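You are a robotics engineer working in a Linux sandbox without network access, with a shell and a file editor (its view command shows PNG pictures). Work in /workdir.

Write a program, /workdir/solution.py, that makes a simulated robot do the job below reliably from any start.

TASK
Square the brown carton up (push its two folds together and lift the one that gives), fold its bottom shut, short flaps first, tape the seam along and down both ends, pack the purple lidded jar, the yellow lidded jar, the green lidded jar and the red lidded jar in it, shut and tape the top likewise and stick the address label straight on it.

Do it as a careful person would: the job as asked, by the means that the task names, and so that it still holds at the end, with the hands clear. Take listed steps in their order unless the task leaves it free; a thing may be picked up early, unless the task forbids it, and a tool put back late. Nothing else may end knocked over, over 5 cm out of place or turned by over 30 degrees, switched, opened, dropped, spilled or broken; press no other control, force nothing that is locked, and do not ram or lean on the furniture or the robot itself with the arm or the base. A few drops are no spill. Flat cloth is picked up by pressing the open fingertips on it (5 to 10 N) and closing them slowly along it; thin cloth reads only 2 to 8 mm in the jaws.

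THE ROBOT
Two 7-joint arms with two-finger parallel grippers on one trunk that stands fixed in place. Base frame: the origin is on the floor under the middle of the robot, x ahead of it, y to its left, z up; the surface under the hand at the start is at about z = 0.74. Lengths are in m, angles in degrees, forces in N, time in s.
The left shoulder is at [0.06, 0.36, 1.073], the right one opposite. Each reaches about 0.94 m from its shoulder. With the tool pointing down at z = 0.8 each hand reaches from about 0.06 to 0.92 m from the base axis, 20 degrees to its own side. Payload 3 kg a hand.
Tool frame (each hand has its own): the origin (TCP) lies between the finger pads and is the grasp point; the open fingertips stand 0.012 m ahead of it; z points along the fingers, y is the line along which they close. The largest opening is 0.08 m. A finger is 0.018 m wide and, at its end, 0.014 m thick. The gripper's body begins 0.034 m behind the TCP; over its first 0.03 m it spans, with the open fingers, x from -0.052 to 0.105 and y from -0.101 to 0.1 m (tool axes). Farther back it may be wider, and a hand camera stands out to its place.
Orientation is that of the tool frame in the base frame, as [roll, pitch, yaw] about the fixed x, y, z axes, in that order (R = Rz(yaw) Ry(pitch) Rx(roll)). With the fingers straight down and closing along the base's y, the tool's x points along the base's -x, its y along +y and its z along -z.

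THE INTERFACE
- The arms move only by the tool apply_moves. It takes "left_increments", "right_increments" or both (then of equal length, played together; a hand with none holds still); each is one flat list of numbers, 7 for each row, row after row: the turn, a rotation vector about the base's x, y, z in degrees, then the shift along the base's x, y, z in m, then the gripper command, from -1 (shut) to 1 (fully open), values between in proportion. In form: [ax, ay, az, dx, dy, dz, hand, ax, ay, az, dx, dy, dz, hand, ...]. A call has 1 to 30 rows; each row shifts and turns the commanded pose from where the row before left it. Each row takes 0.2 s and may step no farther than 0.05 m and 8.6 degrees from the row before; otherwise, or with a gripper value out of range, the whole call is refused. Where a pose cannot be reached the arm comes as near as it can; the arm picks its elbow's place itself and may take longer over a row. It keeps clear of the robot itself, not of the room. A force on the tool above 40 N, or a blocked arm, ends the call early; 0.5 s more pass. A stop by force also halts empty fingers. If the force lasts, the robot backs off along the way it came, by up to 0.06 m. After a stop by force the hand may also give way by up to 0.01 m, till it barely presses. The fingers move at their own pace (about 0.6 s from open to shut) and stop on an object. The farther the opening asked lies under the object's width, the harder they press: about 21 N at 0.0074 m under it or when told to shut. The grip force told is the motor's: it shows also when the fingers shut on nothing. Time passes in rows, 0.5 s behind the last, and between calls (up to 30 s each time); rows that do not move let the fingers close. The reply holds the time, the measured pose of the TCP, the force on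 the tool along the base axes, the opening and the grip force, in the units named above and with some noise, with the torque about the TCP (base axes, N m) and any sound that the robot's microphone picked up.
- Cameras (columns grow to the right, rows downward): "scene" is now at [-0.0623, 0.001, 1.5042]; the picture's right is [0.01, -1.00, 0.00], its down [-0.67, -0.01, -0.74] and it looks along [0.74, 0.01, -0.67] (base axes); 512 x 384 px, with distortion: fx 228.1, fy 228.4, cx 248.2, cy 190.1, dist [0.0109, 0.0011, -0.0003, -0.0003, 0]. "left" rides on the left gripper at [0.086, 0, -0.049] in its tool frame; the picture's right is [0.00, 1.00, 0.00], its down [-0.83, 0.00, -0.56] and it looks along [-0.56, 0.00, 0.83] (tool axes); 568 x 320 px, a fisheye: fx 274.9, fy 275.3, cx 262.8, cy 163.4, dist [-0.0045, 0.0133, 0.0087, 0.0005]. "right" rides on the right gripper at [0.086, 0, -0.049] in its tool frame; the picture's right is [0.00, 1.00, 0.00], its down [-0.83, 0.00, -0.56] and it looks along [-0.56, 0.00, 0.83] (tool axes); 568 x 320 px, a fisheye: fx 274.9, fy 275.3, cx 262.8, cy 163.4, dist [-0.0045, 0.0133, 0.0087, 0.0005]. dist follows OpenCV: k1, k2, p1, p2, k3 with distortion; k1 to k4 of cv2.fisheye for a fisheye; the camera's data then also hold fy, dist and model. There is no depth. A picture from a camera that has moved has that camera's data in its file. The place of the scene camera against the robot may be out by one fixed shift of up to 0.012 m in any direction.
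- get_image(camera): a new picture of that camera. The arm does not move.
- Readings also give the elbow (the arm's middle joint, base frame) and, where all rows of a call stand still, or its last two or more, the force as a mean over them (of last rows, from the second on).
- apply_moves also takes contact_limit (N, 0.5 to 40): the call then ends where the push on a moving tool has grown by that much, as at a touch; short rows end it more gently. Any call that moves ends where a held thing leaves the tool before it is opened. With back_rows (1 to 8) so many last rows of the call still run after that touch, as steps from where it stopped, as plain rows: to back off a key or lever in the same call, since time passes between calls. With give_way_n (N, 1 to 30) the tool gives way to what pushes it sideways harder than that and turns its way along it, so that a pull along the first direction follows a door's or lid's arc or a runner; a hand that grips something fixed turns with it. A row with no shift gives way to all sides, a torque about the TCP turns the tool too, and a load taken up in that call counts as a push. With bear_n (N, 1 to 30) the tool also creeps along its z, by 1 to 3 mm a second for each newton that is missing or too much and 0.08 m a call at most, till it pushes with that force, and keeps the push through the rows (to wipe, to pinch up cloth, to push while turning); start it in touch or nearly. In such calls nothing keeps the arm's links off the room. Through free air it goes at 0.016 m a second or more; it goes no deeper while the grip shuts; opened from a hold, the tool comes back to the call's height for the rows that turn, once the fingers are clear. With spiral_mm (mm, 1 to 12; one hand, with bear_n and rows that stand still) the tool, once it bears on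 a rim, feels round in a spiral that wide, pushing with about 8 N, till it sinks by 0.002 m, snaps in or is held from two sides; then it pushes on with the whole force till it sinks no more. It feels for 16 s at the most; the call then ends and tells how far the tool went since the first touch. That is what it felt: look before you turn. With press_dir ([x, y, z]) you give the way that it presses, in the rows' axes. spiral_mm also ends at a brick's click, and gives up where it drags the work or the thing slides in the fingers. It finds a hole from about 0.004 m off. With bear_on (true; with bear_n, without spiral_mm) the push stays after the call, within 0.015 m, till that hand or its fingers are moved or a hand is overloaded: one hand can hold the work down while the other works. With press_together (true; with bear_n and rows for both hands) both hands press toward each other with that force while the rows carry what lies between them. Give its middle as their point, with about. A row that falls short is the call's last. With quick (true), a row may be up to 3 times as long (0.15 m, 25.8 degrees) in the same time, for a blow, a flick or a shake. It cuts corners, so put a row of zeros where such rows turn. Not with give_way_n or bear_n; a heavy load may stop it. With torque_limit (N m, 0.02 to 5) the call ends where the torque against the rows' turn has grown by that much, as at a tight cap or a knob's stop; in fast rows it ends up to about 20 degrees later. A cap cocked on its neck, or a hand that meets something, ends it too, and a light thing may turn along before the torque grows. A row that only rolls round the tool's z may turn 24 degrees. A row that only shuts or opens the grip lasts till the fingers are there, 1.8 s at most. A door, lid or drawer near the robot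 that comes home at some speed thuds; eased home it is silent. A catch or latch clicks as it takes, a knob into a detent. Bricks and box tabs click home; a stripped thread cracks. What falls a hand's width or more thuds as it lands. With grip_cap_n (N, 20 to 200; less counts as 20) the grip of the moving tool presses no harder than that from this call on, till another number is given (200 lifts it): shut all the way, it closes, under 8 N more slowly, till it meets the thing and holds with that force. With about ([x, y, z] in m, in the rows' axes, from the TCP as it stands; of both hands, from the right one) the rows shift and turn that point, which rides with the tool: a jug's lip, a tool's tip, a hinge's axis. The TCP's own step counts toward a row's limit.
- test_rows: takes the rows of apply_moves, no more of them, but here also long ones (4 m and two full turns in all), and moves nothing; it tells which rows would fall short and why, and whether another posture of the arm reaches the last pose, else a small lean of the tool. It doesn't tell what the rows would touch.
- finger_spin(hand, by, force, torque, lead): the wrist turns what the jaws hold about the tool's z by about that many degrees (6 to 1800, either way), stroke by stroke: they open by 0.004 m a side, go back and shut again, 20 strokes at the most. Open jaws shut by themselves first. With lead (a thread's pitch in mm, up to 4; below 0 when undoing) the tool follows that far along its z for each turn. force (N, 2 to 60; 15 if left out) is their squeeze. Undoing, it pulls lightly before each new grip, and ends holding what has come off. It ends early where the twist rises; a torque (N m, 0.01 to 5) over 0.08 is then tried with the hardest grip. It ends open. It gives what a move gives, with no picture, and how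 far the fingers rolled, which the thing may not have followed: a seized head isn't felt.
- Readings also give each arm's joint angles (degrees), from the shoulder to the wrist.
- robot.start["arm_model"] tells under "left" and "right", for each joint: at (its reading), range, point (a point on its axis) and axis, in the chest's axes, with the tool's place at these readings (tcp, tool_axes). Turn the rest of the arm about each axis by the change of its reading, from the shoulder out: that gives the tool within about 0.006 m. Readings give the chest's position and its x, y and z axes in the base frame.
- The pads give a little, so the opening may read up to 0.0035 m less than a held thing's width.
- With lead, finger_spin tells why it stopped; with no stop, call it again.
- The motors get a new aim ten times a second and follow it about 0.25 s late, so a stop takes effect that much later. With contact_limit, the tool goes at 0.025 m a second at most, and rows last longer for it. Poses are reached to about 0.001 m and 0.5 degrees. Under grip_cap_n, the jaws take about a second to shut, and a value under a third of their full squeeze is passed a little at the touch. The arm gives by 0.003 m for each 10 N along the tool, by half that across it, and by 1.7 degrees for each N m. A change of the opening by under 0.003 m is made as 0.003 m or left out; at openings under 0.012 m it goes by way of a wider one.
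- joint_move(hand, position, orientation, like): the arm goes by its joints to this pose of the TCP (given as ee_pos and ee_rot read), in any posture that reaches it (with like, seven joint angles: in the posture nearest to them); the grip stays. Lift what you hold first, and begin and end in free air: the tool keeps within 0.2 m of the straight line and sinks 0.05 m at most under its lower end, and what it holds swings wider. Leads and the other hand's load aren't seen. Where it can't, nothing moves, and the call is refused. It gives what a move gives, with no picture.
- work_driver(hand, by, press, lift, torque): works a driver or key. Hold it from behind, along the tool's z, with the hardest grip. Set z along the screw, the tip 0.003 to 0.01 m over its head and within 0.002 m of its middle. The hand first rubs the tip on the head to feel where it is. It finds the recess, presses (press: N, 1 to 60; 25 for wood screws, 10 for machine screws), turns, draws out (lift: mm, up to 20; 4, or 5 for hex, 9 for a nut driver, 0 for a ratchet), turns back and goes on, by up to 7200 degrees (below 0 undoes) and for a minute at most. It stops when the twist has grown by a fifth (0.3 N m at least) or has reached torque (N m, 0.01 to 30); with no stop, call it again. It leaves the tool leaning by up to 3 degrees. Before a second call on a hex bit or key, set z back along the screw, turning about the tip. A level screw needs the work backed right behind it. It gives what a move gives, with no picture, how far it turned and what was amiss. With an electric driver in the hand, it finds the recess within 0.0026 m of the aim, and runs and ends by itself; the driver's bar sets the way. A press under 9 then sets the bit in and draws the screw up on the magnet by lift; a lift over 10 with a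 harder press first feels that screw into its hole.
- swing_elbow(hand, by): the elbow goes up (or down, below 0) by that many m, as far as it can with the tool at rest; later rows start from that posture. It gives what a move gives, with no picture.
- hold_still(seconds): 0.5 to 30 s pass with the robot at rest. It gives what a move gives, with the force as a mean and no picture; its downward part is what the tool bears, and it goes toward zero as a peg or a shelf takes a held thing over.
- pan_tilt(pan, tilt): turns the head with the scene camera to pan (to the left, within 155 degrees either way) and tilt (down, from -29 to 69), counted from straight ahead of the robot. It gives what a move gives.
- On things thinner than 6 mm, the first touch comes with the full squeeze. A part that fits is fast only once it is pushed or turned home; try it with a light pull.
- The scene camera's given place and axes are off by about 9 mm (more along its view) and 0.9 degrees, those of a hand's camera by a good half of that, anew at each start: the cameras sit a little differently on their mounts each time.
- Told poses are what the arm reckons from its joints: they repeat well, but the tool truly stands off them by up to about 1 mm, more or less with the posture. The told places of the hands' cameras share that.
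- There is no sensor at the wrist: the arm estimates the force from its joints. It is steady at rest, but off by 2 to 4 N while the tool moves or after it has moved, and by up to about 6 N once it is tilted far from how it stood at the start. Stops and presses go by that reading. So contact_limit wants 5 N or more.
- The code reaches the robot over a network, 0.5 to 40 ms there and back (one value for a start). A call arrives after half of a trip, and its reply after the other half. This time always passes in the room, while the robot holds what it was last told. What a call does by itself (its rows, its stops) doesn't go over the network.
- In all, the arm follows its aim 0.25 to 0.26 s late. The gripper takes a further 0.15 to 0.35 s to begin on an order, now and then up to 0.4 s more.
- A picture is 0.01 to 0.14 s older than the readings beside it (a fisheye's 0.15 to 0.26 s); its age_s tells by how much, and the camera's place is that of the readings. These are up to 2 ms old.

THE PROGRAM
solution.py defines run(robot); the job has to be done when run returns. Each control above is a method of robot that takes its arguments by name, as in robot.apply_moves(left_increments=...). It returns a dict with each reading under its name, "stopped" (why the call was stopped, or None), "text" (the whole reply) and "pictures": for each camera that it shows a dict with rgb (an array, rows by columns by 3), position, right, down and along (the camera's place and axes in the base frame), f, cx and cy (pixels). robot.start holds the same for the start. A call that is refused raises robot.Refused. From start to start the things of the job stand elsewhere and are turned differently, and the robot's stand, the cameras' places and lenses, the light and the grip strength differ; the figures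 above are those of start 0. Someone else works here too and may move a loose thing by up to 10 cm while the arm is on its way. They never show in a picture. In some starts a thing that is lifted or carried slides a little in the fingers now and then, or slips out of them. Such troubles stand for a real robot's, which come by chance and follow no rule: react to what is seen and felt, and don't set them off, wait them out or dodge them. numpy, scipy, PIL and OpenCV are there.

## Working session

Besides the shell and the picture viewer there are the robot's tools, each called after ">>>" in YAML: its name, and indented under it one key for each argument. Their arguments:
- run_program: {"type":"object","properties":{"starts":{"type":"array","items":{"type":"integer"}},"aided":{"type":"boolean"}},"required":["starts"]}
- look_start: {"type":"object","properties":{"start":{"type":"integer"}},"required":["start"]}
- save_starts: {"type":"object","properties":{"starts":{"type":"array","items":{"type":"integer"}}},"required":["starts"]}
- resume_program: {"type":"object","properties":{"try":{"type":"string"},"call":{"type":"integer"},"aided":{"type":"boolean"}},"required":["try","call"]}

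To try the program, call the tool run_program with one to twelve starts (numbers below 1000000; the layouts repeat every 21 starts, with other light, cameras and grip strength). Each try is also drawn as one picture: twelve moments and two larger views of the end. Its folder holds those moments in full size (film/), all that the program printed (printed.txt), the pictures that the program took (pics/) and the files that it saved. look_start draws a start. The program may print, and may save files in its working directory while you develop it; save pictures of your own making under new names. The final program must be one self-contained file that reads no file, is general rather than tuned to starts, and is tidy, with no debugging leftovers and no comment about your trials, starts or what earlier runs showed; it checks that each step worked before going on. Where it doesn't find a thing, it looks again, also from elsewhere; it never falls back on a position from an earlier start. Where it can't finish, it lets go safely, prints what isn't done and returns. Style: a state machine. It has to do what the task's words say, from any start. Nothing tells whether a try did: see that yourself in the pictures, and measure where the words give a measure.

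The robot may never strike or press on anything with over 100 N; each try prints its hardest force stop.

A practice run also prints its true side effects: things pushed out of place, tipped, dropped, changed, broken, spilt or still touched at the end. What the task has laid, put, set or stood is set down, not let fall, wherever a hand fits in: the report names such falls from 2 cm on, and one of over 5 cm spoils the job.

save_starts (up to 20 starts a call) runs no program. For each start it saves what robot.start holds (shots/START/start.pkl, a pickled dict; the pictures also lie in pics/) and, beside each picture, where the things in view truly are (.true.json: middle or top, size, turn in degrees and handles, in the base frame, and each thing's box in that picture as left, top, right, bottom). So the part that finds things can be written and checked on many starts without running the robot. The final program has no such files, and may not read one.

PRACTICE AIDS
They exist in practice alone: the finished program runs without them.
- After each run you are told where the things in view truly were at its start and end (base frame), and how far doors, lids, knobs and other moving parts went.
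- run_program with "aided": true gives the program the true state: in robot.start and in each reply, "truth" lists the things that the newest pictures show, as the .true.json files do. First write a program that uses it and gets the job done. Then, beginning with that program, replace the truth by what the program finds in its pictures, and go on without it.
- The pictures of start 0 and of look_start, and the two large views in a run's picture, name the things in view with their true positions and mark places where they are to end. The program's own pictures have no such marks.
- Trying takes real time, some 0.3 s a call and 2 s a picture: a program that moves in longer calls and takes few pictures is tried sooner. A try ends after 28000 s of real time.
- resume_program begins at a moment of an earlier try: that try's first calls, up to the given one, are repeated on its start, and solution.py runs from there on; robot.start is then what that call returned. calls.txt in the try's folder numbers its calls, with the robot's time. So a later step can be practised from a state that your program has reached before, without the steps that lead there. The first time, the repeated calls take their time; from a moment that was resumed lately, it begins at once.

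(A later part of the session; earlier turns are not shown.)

>>> run_program:
  starts: [0,1,11,14,58,60,62,66]
  aided: true

```text
start 0: the program ran to its end; ended at 2552 s after 1490 calls; force stops 0; side effects: jam carton back bottom is still touched; jam carton front bottom is still touched; picture: runs/092_start0/film.png
truly, at the start (base frame, m): brown carton middle [0.713, 0.023, 0.742], turned -82.0 degrees; purple lidded jar middle [0.771, 0.291, 0.782], turned -103.0 degrees; brown carton inside top [0.669, 0.017, 0.813], turned -82.0 degrees; yellow lidded jar middle [0.763, 0.201, 0.782], turned -85.0 degrees; green lidded jar middle [0.857, 0.283, 0.782], turned -90.0 degrees; red lidded jar middle [0.849, 0.193, 0.782], turned -107.0 degrees; address label middle [0.826, -0.281, 0.815], turned -85.0 degrees; brown carton back bottom flap middle [0.646, -0.127, 0.751], turned to 0.0 degrees (shut 90.0, open 0.0); brown carton back wall middle [0.732, -0.115, 0.751], turned to 178.0 degrees (shut 90.0, open 0.0); label feeder middle [0.852, -0.278, 0.777], turned -85.0 degrees; brown carton back top flap middle [0.817, -0.104, 0.751], turned to 0.0 degrees (shut 90.0, open 0.0); brown carton front bottom flap middle [0.627, 0.012, 0.742], turned to 0.0 degrees (shut 90.0, open 0.0); red tape gun middle [0.762, -0.451, 0.769], turned 14.0 degrees; brown carton left bottom flap middle [0.628, 0.037, 0.748], turned to 0.0 degrees (shut 90.0, open 0.0)
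truly, at the end (base frame, m): brown carton middle [0.628, -0.105, 0.861], turned -12.0 degrees; purple lidded jar middle [0.771, 0.291, 0.782], turned -103.0 degrees; brown carton inside top [0.643, -0.035, 0.906], turned -12.0 degrees; yellow lidded jar middle [0.763, 0.201, 0.782], turned -85.0 degrees; green lidded jar middle [0.857, 0.283, 0.782], turned -90.0 degrees; red lidded jar middle [0.849, 0.193, 0.782], turned -107.0 degrees; address label middle [0.826, -0.281, 0.815], turned -85.0 degrees; brown carton left bottom flap middle [0.583, -0.022, 0.908], turned to 90.0 degrees (shut 90.0, open 0.0); brown carton back bottom flap middle [0.651, 0.001, 0.912], turned to 90.3 degrees (shut 90.0, open 0.0); brown carton front bottom flap middle [0.635, -0.07, 0.912], turned to 90.3 degrees (shut 90.0, open 0.0); brown carton left wall middle [0.549, -0.014, 0.861], turned to 89.9 degrees (shut 90.0, open 0.0); brown carton back wall middle [0.659, 0.035, 0.861], turned to 90.1 degrees (shut 90.0, open 0.0); brown carton right bottom flap middle [0.703, -0.048, 0.908], turned to 90.0 degrees (shut 90.0, open 0.0); brown carton left top flap middle [0.549, -0.014, 0.779], turned to -0.0 degrees (shut 90.0, open 0.0); brown carton right wall middle [0.738, -0.055, 0.861], turned to 89.9 degrees (shut 90.0, open 0.0); brown carton back top flap middle [0.659, 0.035, 0.775], turned to 0.4 degrees (shut 90.0, open 0.0)
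truly, parts that move: brown carton back bottom flap turns from 90 (shut) to 0 (open) degrees: 0 at the start, -88.1 to 90.5 on the way, 90.3 at the end; brown carton back wall turns from 90 (shut) to 0 (open) degrees: 178 at the start, 47.6 to 178 on the way, 90.1 at the end; brown carton back top flap turns from 90 (shut) to 0 (open) degrees: 0 at the start, -2.2 to 9.9 on the way, 0.4 at the end; brown carton front bottom flap turns from 90 (shut) to 0 (open) degrees: 0 at the start, -87.7 to 90.3 on the way, 90.3 at the end; brown carton left bottom flap turns from 90 (shut) to 0 (open) degrees: 0 at the start, 0 to 103.6 on the way, 90 at the end; brown carton left wall turns from 90 (shut) to 0 (open) degrees: 2 at the start, 2 to 91.3 on the way, 89.9 at the end; brown carton left top flap turns from 90 (shut) to 0 (open) degrees: 0 at the start, 0 to 0 on the way, -0 at the end; brown carton right bottom flap turns from 90 (shut) to 0 (open) degrees: -0 at the start, -0 to 100.4 on the way, 90 at the end
Setback in take_gun: stopped in row 19 (right hand): the held thing left the tool; the commanded pose is now the measured one
Setback in take_gun: stopped in row 6 (right hand): the held thing left the tool; the commanded pose is now the measured one
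Setback in tape_far_end: stopped in row 15 (right hand): the held thing left the tool; the commanded pose is now the measured one
Setback in carry_gun: the tape gun has slid in the fingers
Setback in carry_gun: the tape gun has slid in the fingers
Setback in take_gun: stopped in row 10 (right hand): the held thing left the tool; the commanded pose is now the measured one
Setback in take_gun: stopped in row 4 (right hand): the held thing left the tool; the commanded pose is now the measured one
Setback in carry_gun: the tape gun has slid in the fingers
Setback in take_gun: stopped in row 5 (right hand): the held thing left the tool; the commanded pose is now the measured one
Setback in tape_far_end: the tape gun has slid in the fingers

start 1: the program ran to its end; ended at 1906 s after 1066 calls; force stops 0; side effects: none; picture: runs/092_start1/film.png
truly, at the start (base frame, m): brown carton middle [0.724, 0.006, 0.742], turned -105.0 degrees; purple lidded jar middle [0.762, 0.29, 0.782], turned -98.0 degrees; brown carton inside top [0.681, 0.017, 0.813], turned -105.0 degrees; yellow lidded jar middle [0.762, 0.2, 0.782], turned -80.0 degrees; green lidded jar middle [0.848, 0.29, 0.782], turned -85.0 degrees; red lidded jar middle [0.848, 0.2, 0.782], turned -102.0 degrees; address label middle [0.849, -0.3, 0.815], turned -83.0 degrees; brown carton right bottom flap middle [0.602, -0.133, 0.744], turned to -0.0 degrees (shut 90.0, open 0.0); brown carton back bottom flap middle [0.605, -0.108, 0.751], turned to 0.0 degrees (shut 90.0, open 0.0); brown carton back wall middle [0.688, -0.13, 0.751], turned to 178.0 degrees (shut 90.0, open 0.0); brown carton back top flap middle [0.772, -0.152, 0.751], turned to 0.0 degrees (shut 90.0,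 open 0.0); brown carton front bottom flap middle [0.64, 0.028, 0.742], turned to 0.0 degrees (shut 90.0, open 0.0); brown carton left bottom flap middle [0.65, 0.051, 0.748], turned to 0.0 degrees (shut 90.0, open 0.0); brown carton left wall middle [0.73, 0.03, 0.748], turned to 2.0 degrees (shut 90.0, open 0.0); red tape gun middle [0.746, -0.44, 0.769], turned 14.0 degrees; brown carton front top flap middle [0.807, -0.016, 0.742], turned to 0.0 degrees (shut 90.0, open 0.0)
truly, at the end (base frame, m): brown carton middle [0.634, -0.1, 0.861], turned -6.0 degrees; purple lidded jar middle [0.762, 0.29, 0.782], turned -98.0 degrees; brown carton inside top [0.642, -0.029, 0.906], turned -6.0 degrees; yellow lidded jar middle [0.762, 0.2, 0.782], turned -80.0 degrees; green lidded jar middle [0.848, 0.29, 0.782], turned -85.0 degrees; red lidded jar middle [0.848, 0.2, 0.782], turned -102.0 degrees; address label middle [0.849, -0.3, 0.815], turned -83.0 degrees; brown carton front bottom flap middle [0.637, -0.072, 0.934], turned to 51.9 degrees (shut 90.0, open 0.0); label feeder middle [0.875, -0.297, 0.777], turned -83.0 degrees; brown carton right bottom flap middle [0.703, -0.035, 0.91], turned to 86.9 degrees (shut 90.0, open 0.0); brown carton right wall middle [0.738, -0.039, 0.861], turned to 89.8 degrees (shut 90.0, open 0.0); brown carton back bottom flap middle [0.647, 0.015, 0.934], turned to 51.7 degrees (shut 90.0, open 0.0); brown carton back wall middle [0.65, 0.043, 0.861], turned to 90.2 degrees (shut 90.0, open 0.0); brown carton left bottom flap middle [0.581, -0.022, 0.91], turned to 86.9 degrees (shut 90.0, open 0.0); brown carton left wall middle [0.546, -0.019, 0.861], turned to 89.8 degrees (shut 90.0, open 0.0); brown carton front top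 flap middle [0.635, -0.1, 0.775], turned to 1.0 degrees (shut 90.0, open 0.0)
truly, parts that move: brown carton right bottom flap turns from 90 (shut) to 0 (open) degrees: -0 at the start, -0 to 99.9 on the way, 86.9 at the end; brown carton back bottom flap turns from 90 (shut) to 0 (open) degrees: 0 at the start, -88.3 to 90.5 on the way, 51.7 at the end; brown carton back wall turns from 90 (shut) to 0 (open) degrees: 178 at the start, 46.2 to 178 on the way, 90.2 at the end; brown carton back top flap turns from 90 (shut) to 0 (open) degrees: 0 at the start, -2.1 to 11 on the way, 0.3 at the end; brown carton front bottom flap turns from 90 (shut) to 0 (open) degrees: 0 at the start, -88.9 to 90.3 on the way, 51.9 at the end; brown carton left bottom flap turns from 90 (shut) to 0 (open) degrees: 0 at the start, 0 to 103.3 on the way, 86.9 at the end; brown carton left wall turns from 90 (shut) to 0 (open) degrees: 2 at the start, 2 to 90.2 on the way, 89.8 at the end; brown carton front top flap turns from 90 (shut) to 0 (open) degrees: 0 at the start, -5.3 to 6.5 on the way, 1 at the end
Setback in carry_gun: the tape gun has slid in the fingers
Setback in take_gun: stopped in row 6 (right hand): the held thing left the tool; the commanded pose is now the measured one
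Setback in carry_gun: the tape gun has slid in the fingers
Setback in tape_far_end: stopped in row 12 (right hand): the held thing left the tool; the commanded pose is now the measured one
Setback in take_gun: stopped in row 11 (right hand): the held thing left the tool; the commanded pose is now the measured one
Setback in tape_far_end: the tape gun has slid in the fingers
Setback in tape_far_end: stopped in row 5 (right hand): the held thing left the tool; the commanded pose is now the measured one
Setback in seize_gun: no hand can get at the tape gun
Setback in seize_gun: no hand can get at the tape gun
Setback in seize_gun: no hand can get at the tape gun

start 11: the program ran to its end; ended at 1665 s after 996 calls; force stops 0; side effects: jam carton back bottom is still touched; jam carton front bottom is still touched; picture: runs/092_start11/film.png
truly, at the start (base frame, m): brown carton middle [0.742, 0.018, 0.742], turned -88.0 degrees; purple lidded jar middle [0.761, 0.285, 0.782], turned -100.0 degrees; brown carton inside top [0.697, 0.016, 0.813], turned -88.0 degrees; yellow lidded jar middle [0.757, 0.195, 0.782], turned -82.0 degrees; green lidded jar middle [0.846, 0.282, 0.782], turned -87.0 degrees; red lidded jar middle [0.843, 0.192, 0.782], turned -104.0 degrees; address label middle [0.822, -0.276, 0.815], turned -92.0 degrees; brown carton back bottom flap middle [0.661, -0.125, 0.751], turned to 0.0 degrees (shut 90.0, open 0.0); brown carton back wall middle [0.747, -0.122, 0.751], turned to 178.0 degrees (shut 90.0, open 0.0); label feeder middle [0.848, -0.277, 0.777], turned -92.0 degrees; brown carton front bottom flap middle [0.655, 0.014, 0.742], turned to 0.0 degrees (shut 90.0, open 0.0); brown carton back top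 flap middle [0.834, -0.118, 0.751], turned to 0.0 degrees (shut 90.0, open 0.0); brown carton left bottom flap middle [0.658, 0.04, 0.748], turned to 0.0 degrees (shut 90.0, open 0.0); red tape gun middle [0.756, -0.464, 0.769], turned 3.0 degrees; brown carton left wall middle [0.741, 0.043, 0.748], turned to 2.0 degrees (shut 90.0, open 0.0)
truly, at the end (base frame, m): brown carton middle [0.644, -0.101, 0.861], turned -8.0 degrees; purple lidded jar middle [0.761, 0.285, 0.782], turned -100.0 degrees; yellow lidded jar middle [0.757, 0.195, 0.782], turned -82.0 degrees; green lidded jar middle [0.846, 0.282, 0.782], turned -87.0 degrees; red lidded jar middle [0.843, 0.192, 0.782], turned -104.0 degrees; address label middle [0.822, -0.276, 0.815], turned -92.0 degrees; brown carton left bottom flap middle [0.594, -0.022, 0.908], turned to 90.0 degrees (shut 90.0, open 0.0); brown carton back bottom flap middle [0.66, 0.006, 0.912], turned to 90.3 degrees (shut 90.0, open 0.0); brown carton front bottom flap middle [0.649, -0.066, 0.912], turned to 90.3 degrees (shut 90.0, open 0.0); brown carton left wall middle [0.558, -0.017, 0.861], turned to 89.5 degrees (shut 90.0, open 0.0); red tape gun middle [0.757, -0.465, 0.769], turned 1.0 degrees; brown carton back wall middle [0.664, 0.041, 0.861], turned to 90.5 degrees (shut 90.0, open 0.0); brown carton right bottom flap middle [0.715, -0.038, 0.908], turned to 90.0 degrees (shut 90.0, open 0.0); brown carton left top flap middle [0.558, -0.017, 0.779], turned to -0.0 degrees (shut 90.0, open 0.0); brown carton front top flap middle [0.644, -0.1, 0.775], turned to 1.3 degrees (shut 90.0, open 0.0); brown carton back top flap middle [0.664, 0.042, 0.775], turned to -0.6 degrees (shut 90.0, open 0.0)
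truly, parts that move: brown carton back bottom flap turns from 90 (shut) to 0 (open) degrees: 0 at the start, -88.7 to 90.6 on the way, 90.3 at the end; brown carton back wall turns from 90 (shut) to 0 (open) degrees: 178 at the start, 46.2 to 178 on the way, 90.5 at the end; brown carton front bottom flap turns from 90 (shut) to 0 (open) degrees: 0 at the start, -88.2 to 90.3 on the way, 90.3 at the end; brown carton back top flap turns from 90 (shut) to 0 (open) degrees: 0 at the start, -1.6 to 10.8 on the way, -0.6 at the end; brown carton left bottom flap turns from 90 (shut) to 0 (open) degrees: 0 at the start, 0 to 103.8 on the way, 90 at the end; brown carton left wall turns from 90 (shut) to 0 (open) degrees: 2 at the start, 2 to 89.9 on the way, 89.5 at the end; brown carton right bottom flap turns from 90 (shut) to 0 (open) degrees: -0 at the start, -0 to 99.7 on the way, 90 at the end; brown carton left top flap turns from 90 (shut) to 0 (open) degrees: 0 at the start, 0 to 0 on the way, -0 at the end
Setback in tape_far_end: the tape gun has slid in the fingers
Setback in carry_gun: the tape gun has slid in the fingers
Setback in tape_far_end: the tape gun has slid in the fingers

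start 14: the program ran to its end; ended at 2064 s after 1206 calls; force stops 1, the hardest at 40 N; side effects: jam carton back bottom is still touched; jam carton front bottom is still touched; picture: runs/092_start14/film.png
truly, at the start (base frame, m): brown carton middle [0.728, 0.019, 0.742], turned -101.0 degrees; purple lidded jar middle [0.762, 0.29, 0.782], turned -98.0 degrees; brown carton inside top [0.684, 0.028, 0.813], turned -101.0 degrees; yellow lidded jar middle [0.762, 0.2, 0.782], turned -80.0 degrees; green lidded jar middle [0.848, 0.29, 0.782], turned -85.0 degrees; red lidded jar middle [0.848, 0.2, 0.782], turned -102.0 degrees; address label middle [0.85, -0.278, 0.815], turned -96.0 degrees; brown carton back wall middle [0.7, -0.118, 0.751], turned to 178.0 degrees (shut 90.0, open 0.0); brown carton back bottom flap middle [0.615, -0.101, 0.751], turned to 0.0 degrees (shut 90.0, open 0.0); brown carton back top flap middle [0.784, -0.136, 0.751], turned to 0.0 degrees (shut 90.0, open 0.0); brown carton front bottom flap middle [0.643, 0.036, 0.742], turned to 0.0 degrees (shut 90.0, open 0.0); brown carton left wall middle [0.733, 0.043, 0.748], turned to 2.0 degrees (shut 90.0, open 0.0); brown carton left bottom flap middle [0.652, 0.06, 0.748], turned to 0.0 degrees (shut 90.0, open 0.0); brown carton front top flap middle [0.812, 0.001, 0.742], turned to 0.0 degrees (shut 90.0, open 0.0); brown carton left top flap middle [0.813, 0.027, 0.748], turned to 0.0 degrees (shut 90.0, open 0.0); parcel board middle [0.805, 0.245, 0.745], turned -90.0 degrees
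truly, at the end (base frame, m): brown carton middle [0.626, -0.09, 0.861], turned -6.0 degrees; purple lidded jar middle [0.762, 0.29, 0.782], turned -98.0 degrees; yellow lidded jar middle [0.762, 0.2, 0.782], turned -80.0 degrees; green lidded jar middle [0.848, 0.29, 0.782], turned -85.0 degrees; red lidded jar middle [0.848, 0.2, 0.782], turned -102.0 degrees; address label middle [0.85, -0.278, 0.815], turned -96.0 degrees; brown carton left bottom flap middle [0.574, -0.013, 0.908], turned to 90.0 degrees (shut 90.0, open 0.0); brown carton front bottom flap middle [0.63, -0.054, 0.911], turned to 90.3 degrees (shut 90.0, open 0.0); brown carton back bottom flap middle [0.64, 0.017, 0.912], turned to 90.3 degrees (shut 90.0, open 0.0); brown carton left wall middle [0.539, -0.008, 0.861], turned to 88.9 degrees (shut 90.0, open 0.0); red tape gun middle [0.759, -0.442, 0.769], turned -7.0 degrees; brown carton back wall middle [0.644, 0.053, 0.861], turned to 91.1 degrees (shut 90.0, open 0.0); brown carton right bottom flap middle [0.696, -0.024, 0.908], turned to 90.0 degrees (shut 90.0, open 0.0); brown carton left top flap middle [0.539, -0.008, 0.779], turned to -0.1 degrees (shut 90.0, open 0.0); brown carton back top flap middle [0.644, 0.053, 0.775], turned to 0.5 degrees (shut 90.0, open 0.0); label feeder middle [0.876, -0.281, 0.777], turned -96.0 degrees
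truly, parts that move: brown carton back wall turns from 90 (shut) to 0 (open) degrees: 178 at the start, 46.9 to 178 on the way, 91.1 at the end; brown carton back bottom flap turns from 90 (shut) to 0 (open) degrees: 0 at the start, -88.4 to 90.6 on the way, 90.3 at the end; brown carton back top flap turns from 90 (shut) to 0 (open) degrees: 0 at the start, -3.7 to 19.4 on the way, 0.5 at the end; brown carton front bottom flap turns from 90 (shut) to 0 (open) degrees: 0 at the start, -89.6 to 90.3 on the way, 90.3 at the end; brown carton left wall turns from 90 (shut) to 0 (open) degrees: 2 at the start, 2 to 89.4 on the way, 88.9 at the end; brown carton left bottom flap turns from 90 (shut) to 0 (open) degrees: 0 at the start, 0 to 103.3 on the way, 90 at the end; brown carton front top flap turns from 90 (shut) to 0 (open) degrees: 0 at the start, -4.4 to 19.4 on the way, 8.4 at the end; brown carton left top flap turns from 90 (shut) to 0 (open) degrees: 0 at the start, -0.1 to 0.1 on the way, -0.1 at the end
Setback in splay_long: stopped in row 3 (right hand): the force on the tool passed its limit at 40 N (the readings are from after the stop); the commanded pose is now the measured one
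Setback in take_gun: stopped in row 8 (right hand): the held thing left the tool; the commanded pose is now the measured one
Setback in carry_gun: the tape gun has slid in the fingers
Setback in tape_far_end: the tape gun has slid in the fingers
Setback in trail_gun: stopped in row 9 (right hand): the held thing left the tool; the commanded pose is now the measured one
Setback in carry_gun: stopped in row 7 (right hand): the held thing left the tool; the commanded pose is now the measured one
Setback in tape_far_end: the tape gun has slid in the fingers
Setback in carry_gun: the tape gun has slid in the fingers

start 58: the program ran to its end; ended at 1236 s after 797 calls; force stops 0; side effects: jam carton back bottom is still touched; jam carton front bottom is still touched; picture: runs/092_start58/film.png
truly, at the start (base frame, m): brown carton middle [0.716, 0.044, 0.742], turned -108.0 degrees; purple lidded jar middle [0.767, 0.31, 0.782], turned -100.0 degrees; brown carton inside top [0.674, 0.057, 0.813], turned -108.0 degrees; yellow lidded jar middle [0.764, 0.22, 0.782], turned -82.0 degrees; green lidded jar middle [0.853, 0.307, 0.782], turned -87.0 degrees; red lidded jar middle [0.85, 0.217, 0.782], turned -104.0 degrees; address label middle [0.832, -0.296, 0.815], turned -81.0 degrees; brown carton back bottom flap middle [0.591, -0.063, 0.751], turned to 0.0 degrees (shut 90.0, open 0.0); brown carton back wall middle [0.674, -0.09, 0.751], turned to 178.0 degrees (shut 90.0, open 0.0); brown carton back top flap middle [0.756, -0.116, 0.751], turned to 0.0 degrees (shut 90.0, open 0.0); brown carton front bottom flap middle [0.634, 0.07, 0.742], turned to 0.0 degrees (shut 90.0, open 0.0); brown carton left bottom flap middle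 [0.645, 0.093, 0.748], turned to 0.0 degrees (shut 90.0, open 0.0); brown carton left wall middle [0.724, 0.068, 0.748], turned to 2.0 degrees (shut 90.0, open 0.0); parcel board middle [0.809, 0.264, 0.745], turned -92.0 degrees; brown carton front top flap middle [0.798, 0.018, 0.742], turned to 0.0 degrees (shut 90.0, open 0.0); brown carton left top flap middle [0.802, 0.043, 0.748], turned to 0.0 degrees (shut 90.0, open 0.0)
truly, at the end (base frame, m): brown carton middle [0.647, -0.111, 0.861], turned -5.0 degrees; purple lidded jar middle [0.767, 0.31, 0.782], turned -100.0 degrees; yellow lidded jar middle [0.764, 0.22, 0.782], turned -82.0 degrees; green lidded jar middle [0.853, 0.307, 0.782], turned -87.0 degrees; red lidded jar middle [0.85, 0.217, 0.782], turned -104.0 degrees; address label middle [0.832, -0.296, 0.815], turned -81.0 degrees; brown carton left bottom flap middle [0.595, -0.035, 0.908], turned to 90.0 degrees (shut 90.0, open 0.0); brown carton front bottom flap middle [0.65, -0.075, 0.912], turned to 90.3 degrees (shut 90.0, open 0.0); brown carton back bottom flap middle [0.662, -0.004, 0.912], turned to 90.3 degrees (shut 90.0, open 0.0); brown carton left wall middle [0.56, -0.031, 0.861], turned to 87.5 degrees (shut 90.0, open 0.0); red tape gun middle [0.762, -0.47, 0.769], turned 7.0 degrees; brown carton back wall middle [0.665, 0.032, 0.861], turned to 92.5 degrees (shut 90.0, open 0.0); brown carton right bottom flap middle [0.717, -0.044, 0.908], turned to 90.0 degrees (shut 90.0, open 0.0); brown carton left top flap middle [0.56, -0.031, 0.779], turned to 0.0 degrees (shut 90.0, open 0.0); brown carton front top flap middle [0.647, -0.11, 0.775], turned to 0.5 degrees (shut 90.0, open 0.0); brown carton back top flap middle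 [0.665, 0.032, 0.775], turned to 0.3 degrees (shut 90.0, open 0.0)
truly, parts that move: brown carton back bottom flap turns from 90 (shut) to 0 (open) degrees: 0 at the start, -88.5 to 90.5 on the way, 90.3 at the end; brown carton back wall turns from 90 (shut) to 0 (open) degrees: 178 at the start, 47.2 to 178 on the way, 92.5 at the end; brown carton back top flap turns from 90 (shut) to 0 (open) degrees: 0 at the start, -1.3 to 1.2 on the way, 0.3 at the end; brown carton front bottom flap turns from 90 (shut) to 0 (open) degrees: 0 at the start, -89.5 to 90.3 on the way, 90.3 at the end; brown carton left bottom flap turns from 90 (shut) to 0 (open) degrees: 0 at the start, 0 to 104.5 on the way, 90 at the end; brown carton left wall turns from 90 (shut) to 0 (open) degrees: 2 at the start, 2 to 89.2 on the way, 87.5 at the end; brown carton front top flap turns from 90 (shut) to 0 (open) degrees: 0 at the start, 0 to 7.6 on the way, 0.5 at the end; brown carton left top flap turns from 90 (shut) to 0 (open) degrees: 0 at the start, 0 to 0 on the way, 0 at the end

start 60: the program ran to its end; ended at 1023 s after 590 calls; force stops 0; side effects: none; picture: runs/092_start60/film.png
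truly, at the start (base frame, m): brown carton middle [0.729, 0.015, 0.742], turned -96.0 degrees; purple lidded jar middle [0.762, 0.29, 0.782], turned -98.0 degrees; brown carton inside top [0.685, 0.02, 0.813], turned -96.0 degrees; yellow lidded jar middle [0.762, 0.2, 0.782], turned -80.0 degrees; green lidded jar middle [0.848, 0.29, 0.782], turned -85.0 degrees; red lidded jar middle [0.848, 0.2, 0.782], turned -102.0 degrees; address label middle [0.841, -0.3, 0.815], turned -84.0 degrees; brown carton back bottom flap middle [0.63, -0.115, 0.751], turned to 0.0 degrees (shut 90.0, open 0.0); brown carton back wall middle [0.716, -0.124, 0.751], turned to 178.0 degrees (shut 90.0, open 0.0); brown carton front bottom flap middle [0.644, 0.024, 0.742], turned to 0.0 degrees (shut 90.0, open 0.0); brown carton left bottom flap middle [0.65, 0.049, 0.748], turned to 0.0 degrees (shut 90.0, open 0.0); brown carton back top flap middle [0.801, -0.132, 0.751], turned to 0.0 degrees (shut 90.0, open 0.0); parcel board middle [0.805, 0.245, 0.745], turned -90.0 degrees; brown carton left wall middle [0.732, 0.04, 0.748], turned to 2.0 degrees (shut 90.0, open 0.0); brown carton front top flap middle [0.815, 0.007, 0.742], turned to 0.0 degrees (shut 90.0, open 0.0); brown carton left top flap middle [0.814, 0.032, 0.748], turned to 0.0 degrees (shut 90.0, open 0.0)
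truly, at the end (base frame, m): brown carton middle [0.633, -0.111, 0.861], turned -5.0 degrees; purple lidded jar middle [0.762, 0.29, 0.782], turned -98.0 degrees; brown carton inside top [0.639, -0.039, 0.906], turned -5.0 degrees; yellow lidded jar middle [0.762, 0.2, 0.782], turned -80.0 degrees; green lidded jar middle [0.848, 0.29, 0.782], turned -85.0 degrees; red lidded jar middle [0.848, 0.2, 0.782], turned -102.0 degrees; address label middle [0.841, -0.3, 0.815], turned -84.0 degrees; brown carton front bottom flap middle [0.635, -0.082, 0.934], turned to 52.4 degrees (shut 90.0, open 0.0); label feeder middle [0.867, -0.297, 0.777], turned -84.0 degrees; brown carton right bottom flap middle [0.702, -0.044, 0.909], turned to 88.0 degrees (shut 90.0, open 0.0); brown carton right wall middle [0.738, -0.048, 0.861], turned to 88.5 degrees (shut 90.0, open 0.0); red tape gun middle [0.952, -0.14, 0.827], turned -160.0 degrees; brown carton back bottom flap middle [0.647, 0.004, 0.934], turned to 52.3 degrees (shut 90.0, open 0.0); brown carton back wall middle [0.65, 0.032, 0.861], turned to 91.5 degrees (shut 90.0, open 0.0); brown carton left bottom flap middle [0.58, -0.034, 0.909], turned to 88.0 degrees (shut 90.0, open 0.0); brown carton front top flap middle [0.633, -0.11, 0.775], turned to 1.5 degrees (shut 90.0, open 0.0)
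truly, parts that move: brown carton back bottom flap turns from 90 (shut) to 0 (open) degrees: 0 at the start, -88.2 to 90.3 on the way, 52.3 at the end; brown carton back wall turns from 90 (shut) to 0 (open) degrees: 178 at the start, 47.3 to 178 on the way, 91.5 at the end; brown carton front bottom flap turns from 90 (shut) to 0 (open) degrees: 0 at the start, -88.3 to 90.3 on the way, 52.4 at the end; brown carton left bottom flap turns from 90 (shut) to 0 (open) degrees: 0 at the start, 0 to 102.7 on the way, 88 at the end; brown carton back top flap turns from 90 (shut) to 0 (open) degrees: 0 at the start, -1.1 to 1.6 on the way, -0.1 at the end; brown carton left wall turns from 90 (shut) to 0 (open) degrees: 2 at the start, 2 to 88.8 on the way, 88.5 at the end; brown carton front top flap turns from 90 (shut) to 0 (open) degrees: 0 at the start, -2.2 to 4.5 on the way, 1.5 at the end; brown carton left top flap turns from 90 (shut) to 0 (open) degrees: 0 at the start, 0 to 0 on the way, -0 at the end
Setback in take_gun: stopped in row 6 (right hand): the held thing left the tool; the commanded pose is now the measured one
Setback in take_gun: stopped in row 11 (right hand): the held thing left the tool; the commanded pose is now the measured one
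Setback in tape_far_end: stopped in row 4 (right hand): the held thing left the tool; the commanded pose is now the measured one
Setback in seize_gun: no hand can get at the tape gun
Setback in seize_gun: no hand can get at the tape gun
Setback in seize_gun: no hand can get at the tape gun

start 62: the program ran to its end; ended at 2419 s after 1376 calls; force stops 0; side effects: none; picture: runs/092_start62/film.png
truly, at the start (base frame, m): brown carton middle [0.75, 0.02, 0.742], turned -90.0 degrees; purple lidded jar middle [0.762, 0.29, 0.782], turned -98.0 degrees; brown carton inside top [0.705, 0.02, 0.813], turned -90.0 degrees; yellow lidded jar middle [0.762, 0.2, 0.782], turned -80.0 degrees; green lidded jar middle [0.848, 0.29, 0.782], turned -85.0 degrees; red lidded jar middle [0.848, 0.2, 0.782], turned -102.0 degrees; address label middle [0.859, -0.31, 0.815], turned -90.0 degrees; brown carton right bottom flap middle [0.668, -0.145, 0.744], turned to -0.0 degrees (shut 90.0, open 0.0); brown carton back bottom flap middle [0.664, -0.12, 0.751], turned to 0.0 degrees (shut 90.0, open 0.0); brown carton back wall middle [0.75, -0.12, 0.751], turned to 178.0 degrees (shut 90.0, open 0.0); red tape gun middle [0.745, -0.425, 0.769], turned 10.0 degrees; parcel board middle [0.805, 0.245, 0.745], turned -90.0 degrees; brown carton front bottom flap middle [0.664, 0.02, 0.742], turned to 0.0 degrees (shut 90.0, open 0.0); brown carton back top flap middle [0.836, -0.12, 0.751], turned to 0.0 degrees (shut 90.0, open 0.0); brown carton left bottom flap middle [0.668, 0.045, 0.748], turned to 0.0 degrees (shut 90.0, open 0.0); label feeder middle [0.885, -0.31, 0.777], turned -90.0 degrees
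truly, at the end (base frame, m): brown carton middle [0.629, -0.097, 0.861], turned -5.0 degrees; purple lidded jar middle [0.762, 0.29, 0.782], turned -98.0 degrees; brown carton inside top [0.635, -0.026, 0.906], turned -5.0 degrees; yellow lidded jar middle [0.762, 0.2, 0.782], turned -80.0 degrees; green lidded jar middle [0.848, 0.29, 0.782], turned -85.0 degrees; red lidded jar middle [0.848, 0.2, 0.782], turned -102.0 degrees; address label middle [0.865, -0.32, 0.815], turned -83.0 degrees; label feeder middle [0.891, -0.317, 0.777], turned -83.0 degrees; red tape gun middle [0.809, -0.425, 0.767], turned -75.0 degrees; brown carton right wall middle [0.731, -0.034, 0.861], turned to 89.8 degrees (shut 90.0, open 0.0); brown carton right bottom flap middle [0.696, -0.031, 0.91], turned to 87.0 degrees (shut 90.0, open 0.0); brown carton front bottom flap middle [0.631, -0.069, 0.934], turned to 51.9 degrees (shut 90.0, open 0.0); parcel leaflet middle [1.05, -0.05, 0.873], turned -90.0 degrees; brown carton back bottom flap middle [0.639, 0.018, 0.934], turned to 51.6 degrees (shut 90.0, open 0.0); brown carton left bottom flap middle [0.574, -0.021, 0.91], turned to 87.0 degrees (shut 90.0, open 0.0); brown carton back wall middle [0.641, 0.046, 0.861], turned to 90.2 degrees (shut 90.0, open 0.0)
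truly, parts that move: brown carton right bottom flap turns from 90 (shut) to 0 (open) degrees: -0 at the start, -0 to 100.4 on the way, 87 at the end; brown carton back bottom flap turns from 90 (shut) to 0 (open) degrees: 0 at the start, -88.5 to 90.3 on the way, 51.6 at the end; brown carton back wall turns from 90 (shut) to 0 (open) degrees: 178 at the start, 47.8 to 178 on the way, 90.2 at the end; brown carton front bottom flap turns from 90 (shut) to 0 (open) degrees: 0 at the start, -88.4 to 90.3 on the way, 51.9 at the end; brown carton back top flap turns from 90 (shut) to 0 (open) degrees: 0 at the start, -2.3 to 8.1 on the way, 0.6 at the end; brown carton left bottom flap turns from 90 (shut) to 0 (open) degrees: 0 at the start, 0 to 104.6 on the way, 87 at the end; brown carton left wall turns from 90 (shut) to 0 (open) degrees: 2 at the start, 2 to 89.9 on the way, 89.8 at the end; brown carton right wall turns from 90 (shut) to 0 (open) degrees: 2 at the start, 2 to 132.2 on the way, 89.8 at the end
Setback in tape_far_end: the tape gun has slid in the fingers
Setback in carry_gun: the tape gun has slid in the fingers
Setback in take_gun: stopped in row 5 (right hand): the held thing left the tool; the commanded pose is now the measured one
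Setback in carry_gun: the tape gun has slid in the fingers
Setback in return_gun: stopped in row 2 (right hand): the held thing left the tool; the commanded pose is now the measured one
Setback in carry_gun: the tape gun has slid in the fingers
Setback in take_gun: stopped in row 8 (right hand): the held thing left the tool; the commanded pose is now the measured one
Setback in carry_gun: the tape gun has slid in the fingers
Setback in carry_gun: the tape gun has slid in the fingers
Setback in return_gun: stopped in row 22 (right hand): the held thing left the tool; the commanded pose is now the measured one
Setback in seize_gun: the fingers have not taken the stray gun
Setback in bring_gun: stopped in row 3 (right hand): the held thing left the tool; the commanded pose is now the measured one

start 66: the program ran to its end; ended at 668 s after 357 calls; force stops 0; side effects: none; picture: runs/092_start66/film.png
truly, at the start (base frame, m): brown carton middle [0.722, -0.006, 0.742], turned -103.0 degrees; purple lidded jar middle [0.748, 0.287, 0.782], turned -85.0 degrees; brown carton inside top [0.678, 0.004, 0.813], turned -103.0 degrees; yellow lidded jar middle [0.768, 0.199, 0.782], turned -67.0 degrees; green lidded jar middle [0.832, 0.306, 0.782], turned -72.0 degrees; red lidded jar middle [0.852, 0.218, 0.782], turned -89.0 degrees; address label middle [0.848, -0.295, 0.815], turned -93.0 degrees; brown carton back bottom flap middle [0.606, -0.123, 0.751], turned to 0.0 degrees (shut 90.0, open 0.0); brown carton right bottom flap middle [0.604, -0.148, 0.744], turned to -0.0 degrees (shut 90.0, open 0.0); brown carton back wall middle [0.69, -0.142, 0.751], turned to 178.0 degrees (shut 90.0, open 0.0); brown carton front bottom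 flap middle [0.637, 0.014, 0.742], turned to 0.0 degrees (shut 90.0, open 0.0); parcel board middle [0.8, 0.253, 0.745], turned -77.0 degrees; brown carton left bottom flap middle [0.647, 0.037, 0.748], turned to 0.0 degrees (shut 90.0, open 0.0); brown carton back top flap middle [0.774, -0.162, 0.751], turned to 0.0 degrees (shut 90.0, open 0.0); brown carton left wall middle [0.727, 0.018, 0.748], turned to 2.0 degrees (shut 90.0, open 0.0); brown carton front top flap middle [0.806, -0.026, 0.742], turned to 0.0 degrees (shut 90.0, open 0.0)
truly, at the end (base frame, m): brown carton middle [0.64, -0.114, 0.861], turned -4.0 degrees; purple lidded jar middle [0.748, 0.287, 0.782], turned -85.0 degrees; brown carton inside top [0.645, -0.043, 0.906], turned -4.0 degrees; yellow lidded jar middle [0.768, 0.199, 0.782], turned -67.0 degrees; green lidded jar middle [0.832, 0.306, 0.782], turned -72.0 degrees; red lidded jar middle [0.852, 0.218, 0.782], turned -89.0 degrees; address label middle [0.848, -0.295, 0.815], turned -93.0 degrees; red tape gun middle [0.769, -0.425, 0.767], turned -83.0 degrees; label feeder middle [0.874, -0.296, 0.777], turned -93.0 degrees; brown carton right wall middle [0.744, -0.05, 0.861], turned to 88.3 degrees (shut 90.0, open 0.0); brown carton front bottom flap middle [0.642, -0.086, 0.934], turned to 52.5 degrees (shut 90.0, open 0.0); brown carton right bottom flap middle [0.708, -0.047, 0.909], turned to 88.1 degrees (shut 90.0, open 0.0); brown carton left bottom flap middle [0.586, -0.039, 0.909], turned to 88.1 degrees (shut 90.0, open 0.0); brown carton left top flap middle [0.551, -0.035, 0.779], turned to 0.0 degrees (shut 90.0, open 0.0); brown carton back bottom flap middle [0.653, 0.0, 0.934], turned to 52.3 degrees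 (shut 90.0, open 0.0); brown carton left wall middle [0.551, -0.035, 0.861], turned to 88.3 degrees (shut 90.0, open 0.0)
truly, parts that move: brown carton back bottom flap turns from 90 (shut) to 0 (open) degrees: 0 at the start, -88.6 to 90.5 on the way, 52.3 at the end; brown carton right bottom flap turns from 90 (shut) to 0 (open) degrees: -0 at the start, -0 to 100.1 on the way, 88.1 at the end; brown carton back wall turns from 90 (shut) to 0 (open) degrees: 178 at the start, 46.6 to 178 on the way, 91.7 at the end; brown carton front bottom flap turns from 90 (shut) to 0 (open) degrees: 0 at the start, -88.1 to 90.3 on the way, 52.5 at the end; brown carton left bottom flap turns from 90 (shut) to 0 (open) degrees: 0 at the start, 0 to 104.9 on the way, 88.1 at the end; brown carton back top flap turns from 90 (shut) to 0 (open) degrees: 0 at the start, -1.8 to 0.6 on the way, -0.1 at the end; brown carton left wall turns from 90 (shut) to 0 (open) degrees: 2 at the start, 2 to 89.7 on the way, 88.3 at the end; brown carton front top flap turns from 90 (shut) to 0 (open) degrees: 0 at the start, -2.2 to 6.1 on the way, 1.5 at the end
Setback in tape_far_end: the tape gun has slid in the fingers
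Setback in carry_gun: the tape gun has slid in the fingers
Setback in return_gun: stopped in row 22 (right hand): the held thing left the tool; the commanded pose is now the measured one
Setback in seize_gun: the fingers have not taken the stray gun
Setback in seize_gun: the fingers have not taken the stray gun
```

```bash
cd /workdir; for s in 0 1 11 14 60 62 66; do echo "--- $s: $(grep -c 'OUTBOUND OK' runs/092_start$s/log.txt) ok"; awk '/^[0-9]+ t/{last=$0} /^SETBACK/{split(last,a," "); p=last; sub(/.*\|R /,"",p); sub(/ STOP.*/,"",p); m=$0; sub(/stopped in /,"",m); sub(/\(right hand\): the held thing /,"",m); sub(/; the comm.*/,"",m); printf "\n%s @%s %s ::", substr(m,9,50), a[3], substr(p,1,60)} /^   GUN \[/{if(on)printf " %s%s", $2,$4} /^== (slide|bring|flip|trail)/{printf " %s",substr($2,1,4)} /RECOVERED/{printf " REC"; on=0} /^SETBACK/{on=1}' runs/092_start$s/log.txt | awk '{o=""; for(i=1;i<=NF;i++){k=substr($i,1,3) substr($i,6,3); if($i ~ /^\[[0-9]+,-?[0-9]+,[0-9]+\]\[/ && k==pk) continue; pk=k; o=o" "$i}; print o}' | cut -c1-260; done
```

```text
--- 0: 20 ok

 take_gun row 19 left the tool @take_gun:1444 [721,-478,964] F[0.4,0.1,-1.2] g0.0 :: [544,-480,768][-15,0,0] brin [679,-487,769][13,0,0] REC
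 take_gun row 6 left the tool @take_gun:1444 [722,-476,854] F[-1.1,1.9,-1.6] g0.0 :: [681,-527,769][22,0,0] brin [678,-487,769][13,0,0] REC
 tape_far_end row 15 left the tool @tape_far_end:2196 [722,-478,915] F[1.7,-1.3,-0.5] g0.0 :: [592,-495,769][-16,0,0] brin [680,-488,769][13,0,0] REC
 carry_gun the tape gun has slid in the fingers @carry_gun:1452 [783,-167,973] F[-0.6,-0.9,0.5] g30.2 :: trai [659,-498,769][0,0,0] brin [679,-488,769][13,0,0] REC
 carry_gun the tape gun has slid in the fingers @carry_gun:1452 [792,-58,974] F[-1.2,-0.4,3.0] g23.1 :: trai [634,-497,769][-1,0,0] brin [678,-487,769][13,0,0] REC slid
 take_gun row 10 left the tool @take_gun:1444 [723,-475,894] F[1.1,-0.9,0.7] g0.0 :: [632,-491,769][-17,0,0] brin [678,-488,769][13,0,0] REC
 take_gun row 4 left the tool @take_gun:1444 [723,-478,832] F[1.7,-1.4,0.4] g0.0 :: [669,-476,769][6,0,0] REC
 carry_gun the tape gun has slid in the fingers @carry_gun:1452 [802,-51,973] F[-0.6,0.6,0.2] g22.9 :: trai [630,-497,769][-1,0,0] brin [679,-488,769][13,0,0] REC
 take_gun row 5 left the tool @take_gun:1444 [722,-479,840] F[1.4,-0.1,0.3] g0.0 :: [682,-535,769][15,0,0] brin [678,-488,769][13,0,0] REC slid
 tape_far_end the tape gun has slid in the fingers @tape_far_end:2194 [720,-477,971] F[0.6,2.4,-7.1] g22.1 :: trai [650,-497,769][0,0,0] brin [679,-488,769][13,0,0] REC
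--- 1: 11 ok

 carry_gun the tape gun has slid in the fingers @carry_gun:1452 [688,-203,971] F[-1.6,3.4,0.1] g32.7 T[0.28,1.15,0.03] :: trai [673,-491,769][-1,0,0] brin [664,-481,769][13,0,0] REC
 take_gun row 6 left the tool @take_gun:1444 [706,-470,851] F[1.6,-1.1,-0.9] g0.0 :: [646,-466,769][-5,0,0] brin [664,-479,769][13,0,0] REC
 carry_gun the tape gun has slid in the fingers @carry_gun:1452 [791,-170,973] F[-0.1,1.6,-2.7] g22.0 :: trai [612,-489,769][-1,0,0] [613,-490,768][0,0,0] brin [665,-481,769][13,0,0] REC
 tape_far_end row 12 left the tool @tape_far_end:2194 [706,-470,972] F[-0.4,1.1,-4.3] g0.0 T[0.59,0.16,0.01] :: [975,-469,773][171,-21,269] brin [651,-512,769][-3,0,0] brin [662,-481,769][13,0,0] REC
 take_gun row 11 left the tool @take_gun:1444 [708,-470,910] F[-0.9,2.2,-3.2] g0.0 :: [594,-509,769][-10,0,0] [594,-510,767][-10,0,1] brin [664,-481,769][13,0,0] REC slid
 tape_far_end the tape gun has slid in the fingers @tape_far_end:2194 [705,-470,973] F[-3.2,3.5,-0.5] g35.0 T[0.62,1.25,-0.04] :: [821,-558,772][151,-21,269] brin [659,-507,769][-4,0,0] [660,-508,767][-4,-1,0] brin [664,-480,769][13,0,0] REC
 tape_far_end row 5 left the tool @tape_far_end:2192 [810,-44,1001] F[0.4,3.1,-3.4] g0.0 >> heard: thud :: [948,-56,769][99,0,0] [949,-53,768][98,0,0]
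 seize_gun no hand can get at the tape gun @find:1099 [801,-300,1100] F[0.4,0.1,-2.3] g79.8 :: [948,-56,769][98,0,0] [949,-53,768][98,0,0]
 seize_gun no hand can get at the tape gun @find:1099 [800,-300,1100] F[1.1,-0.2,-3.1] g79.8 :: [949,-56,769][99,0,0] [949,-53,768][98,0,0]
 seize_gun no hand can get at the tape gun @find:1099 [800,-301,1099] F[0.3,-0.8,-3.3] g79.8 ::
--- 11: 20 ok

 tape_far_end the tape gun has slid in the fingers @tape_far_end:2194 [708,-482,976] F[-2.2,-3.4,5.4] g22.1 :: trai [617,-483,769][0,0,0] brin [664,-485,769][1,0,0] REC
 carry_gun the tape gun has slid in the fingers @carry_gun:1452 [659,-206,973] F[-1.4,-4.1,5.9] g22.1 :: trai [613,-488,769][0,0,0] brin [665,-483,769][1,0,0] REC
 tape_far_end the tape gun has slid in the fingers @tape_far_end:2194 [708,-479,971] F[-0.3,-4.1,-0.4] g21.8 :: trai [630,-482,769][0,0,0] brin [664,-484,769][1,0,0] REC slid
--- 14: 19 ok

 splay_long row 3 (right hand): the force on the to @over_flaps:1291 [648,-82,970] F[-0.9,-0.2,0.8] g0.0 :: REC
 take_gun row 8 left the tool @take_gun:1444 [714,-458,876] F[0.0,-0.4,0.6] g0.0 :: [637,-454,769][-27,0,0] brin [670,-449,769][-7,0,0] REC
 carry_gun the tape gun has slid in the fingers @carry_gun:1452 [796,-168,974] F[-2.0,-0.2,4.3] g29.3 T[-0.56,1.0,-0.06] :: trai [646,-445,769][-1,0,0] REC
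 tape_far_end the tape gun has slid in the fingers @tape_far_end:2194 [713,-454,971] F[-1.5,0.3,2.4] g21.8 :: trai
 trail_gun row 9 left the tool @trail_gun:1560 [818,-446,1073] F[0.3,-1.2,0.8] g0.0 :: [668,-500,769][-4,0,0] brin [670,-450,769][-6,0,0] REC
 carry_gun row 7 left the tool @carry_gun:1452 [670,-205,971] F[-0.8,0.5,0.4] g0.0 :: [759,-138,769][199,0,0] slid [759,-138,769][199,0,0] brin [666,-451,769][-6,0,0] REC slid
 tape_far_end the tape gun has slid in the fingers @roll:1464 [826,-34,1049] F[-1.3,0.5,-2.8] g22.0 :: trai [689,-447,769][-1,0,0] REC
 carry_gun the tape gun has slid in the fingers @carry_gun:1452 [791,-144,973] F[-1.5,0.4,3.8] g22.0 :: trai [619,-449,769][0,0,0] [617,-450,769][0,0,0] brin [670,-450,769][-7,0,0] REC
--- 60: 6 ok

 take_gun row 6 left the tool @take_gun:1444 [704,-450,853] F[0.4,-1.1,-0.6] g0.0 :: [644,-420,769][-15,0,0] brin [662,-459,769][10,0,0] REC
 take_gun row 11 left the tool @take_gun:1444 [703,-450,906] F[0.9,0.1,-1.0] g0.0 :: [592,-494,769][-12,0,0] brin [662,-459,769][10,0,0] REC
 tape_far_end row 4 left the tool @roll:1464 [818,-52,1133] F[-1.5,-2.8,-0.5] g0.0 >> heard: thud :: [1014,-132,895][200,41,221]
 seize_gun no hand can get at the tape gun @find:1099 [801,-300,1100] F[-1.2,1.5,-3.0] g79.9 :: [1014,-132,895][200,41,221]
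 seize_gun no hand can get at the tape gun @find:1099 [800,-300,1100] F[-2.2,-0.1,-3.3] g79.9 :: [1014,-132,895][200,41,221]
 seize_gun no hand can get at the tape gun @find:1099 [801,-299,1100] F[-1.4,1.3,-2.4] g79.9 ::
--- 62: 18 ok

 tape_far_end the tape gun has slid in the fingers @tape_far_end:2194 [701,-450,973] F[-0.3,1.2,0.7] g27.1 T[0.21,0.78,-0.29] :: trai [627,-464,769][-1,0,0] brin [658,-458,769][9,0,0] REC
 carry_gun the tape gun has slid in the fingers @carry_gun:1452 [720,-156,972] F[-2.0,-0.4,0.3] g22.1 T[0.09,0.51,-0.57] :: trai [608,-468,769][1,0,0] brin [659,-458,769][8,0,0] REC
 take_gun row 5 left the tool @take_gun:1444 [738,-456,843] F[-0.5,0.4,0.4] g0.0 :: [679,-465,769][-2,0,0] brin [658,-457,769][9,0,0] REC
 carry_gun the tape gun has slid in the fingers @carry_gun:1452 [670,-201,972] F[-0.5,2.4,-1.5] g26.9 T[0.28,1.23,-0.42] ::
 return_gun row 2 left the tool @return_gun:1550 [668,-241,1131] F[-0.4,0.3,-1.0] g0.0 >> heard: thud :: [832,-236,826][184,3,269] brin [649,-457,769][-10,0,0] [650,-458,768][-10,0,0] brin [659,-458,769][9,0,0] REC
 carry_gun the tape gun has slid in the fingers @carry_gun:1452 [778,-162,972] F[-1.8,-0.9,3.0] g22.1 T[0.15,0.66,-0.27] :: trai [607,-466,769][0,0,0] brin [658,-458,769][8,0,0] REC slid
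 take_gun row 8 left the tool @take_gun:1444 [702,-448,881] F[-0.3,-0.2,-3.1] g0.0 :: [624,-469,769][-11,0,0] brin [659,-457,769][9,0,0] REC
 carry_gun the tape gun has slid in the fingers @carry_gun:1452 [680,-193,971] F[1.0,0.6,-5.2] g22.1 :: trai [632,-464,769][0,0,0] brin [659,-458,769][9,0,0] REC
 carry_gun the tape gun has slid in the fingers @carry_gun:1452 [784,-154,973] F[-2.0,-0.9,5.0] g22.1 ::
 return_gun row 22 left the tool @return_gun:1551 [657,-460,1074] F[1.0,0.5,-1.5] g0.0 >> heard: thud :: [777,-322,756][-92,-4,178]
 seize_gun the fingers have not taken the stray gun @grasp:1066 [779,-355,827] F[-1.6,2.1,-0.8] g0.0 :: [809,-314,758][-95,-4,179] brin
 bring_gun row 3 left the tool @bring_gun:1636 [806,-259,884] F[-1.6,1.2,-0.2] g0.0 ::
--- 66: 2 ok

 tape_far_end the tape gun has slid in the fingers @tape_far_end:2194 [702,-452,973] F[-2.8,-0.3,0.4] g27.2 :: trai [627,-464,769][0,0,0] brin [657,-458,769][9,0,0] REC
 carry_gun the tape gun has slid in the fingers @carry_gun:1452 [800,-165,972] F[-2.9,1.1,0.5] g30.2 T[-0.08,0.52,-0.25] ::
 return_gun row 22 left the tool @return_gun:1551 [657,-463,1076] F[0.4,0.4,-1.1] g0.0 >> heard: thud :: [763,-340,755][-81,-4,179]
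 seize_gun the fingers have not taken the stray gun @grasp:1066 [766,-375,792] F[-2.5,2.5,18.5] g0.0 :: [776,-333,760][-83,-3,179]
 seize_gun the fingers have not taken the stray gun @grasp:1066 [773,-344,795] F[0.3,1.8,-0.3] g0.0 ::
```

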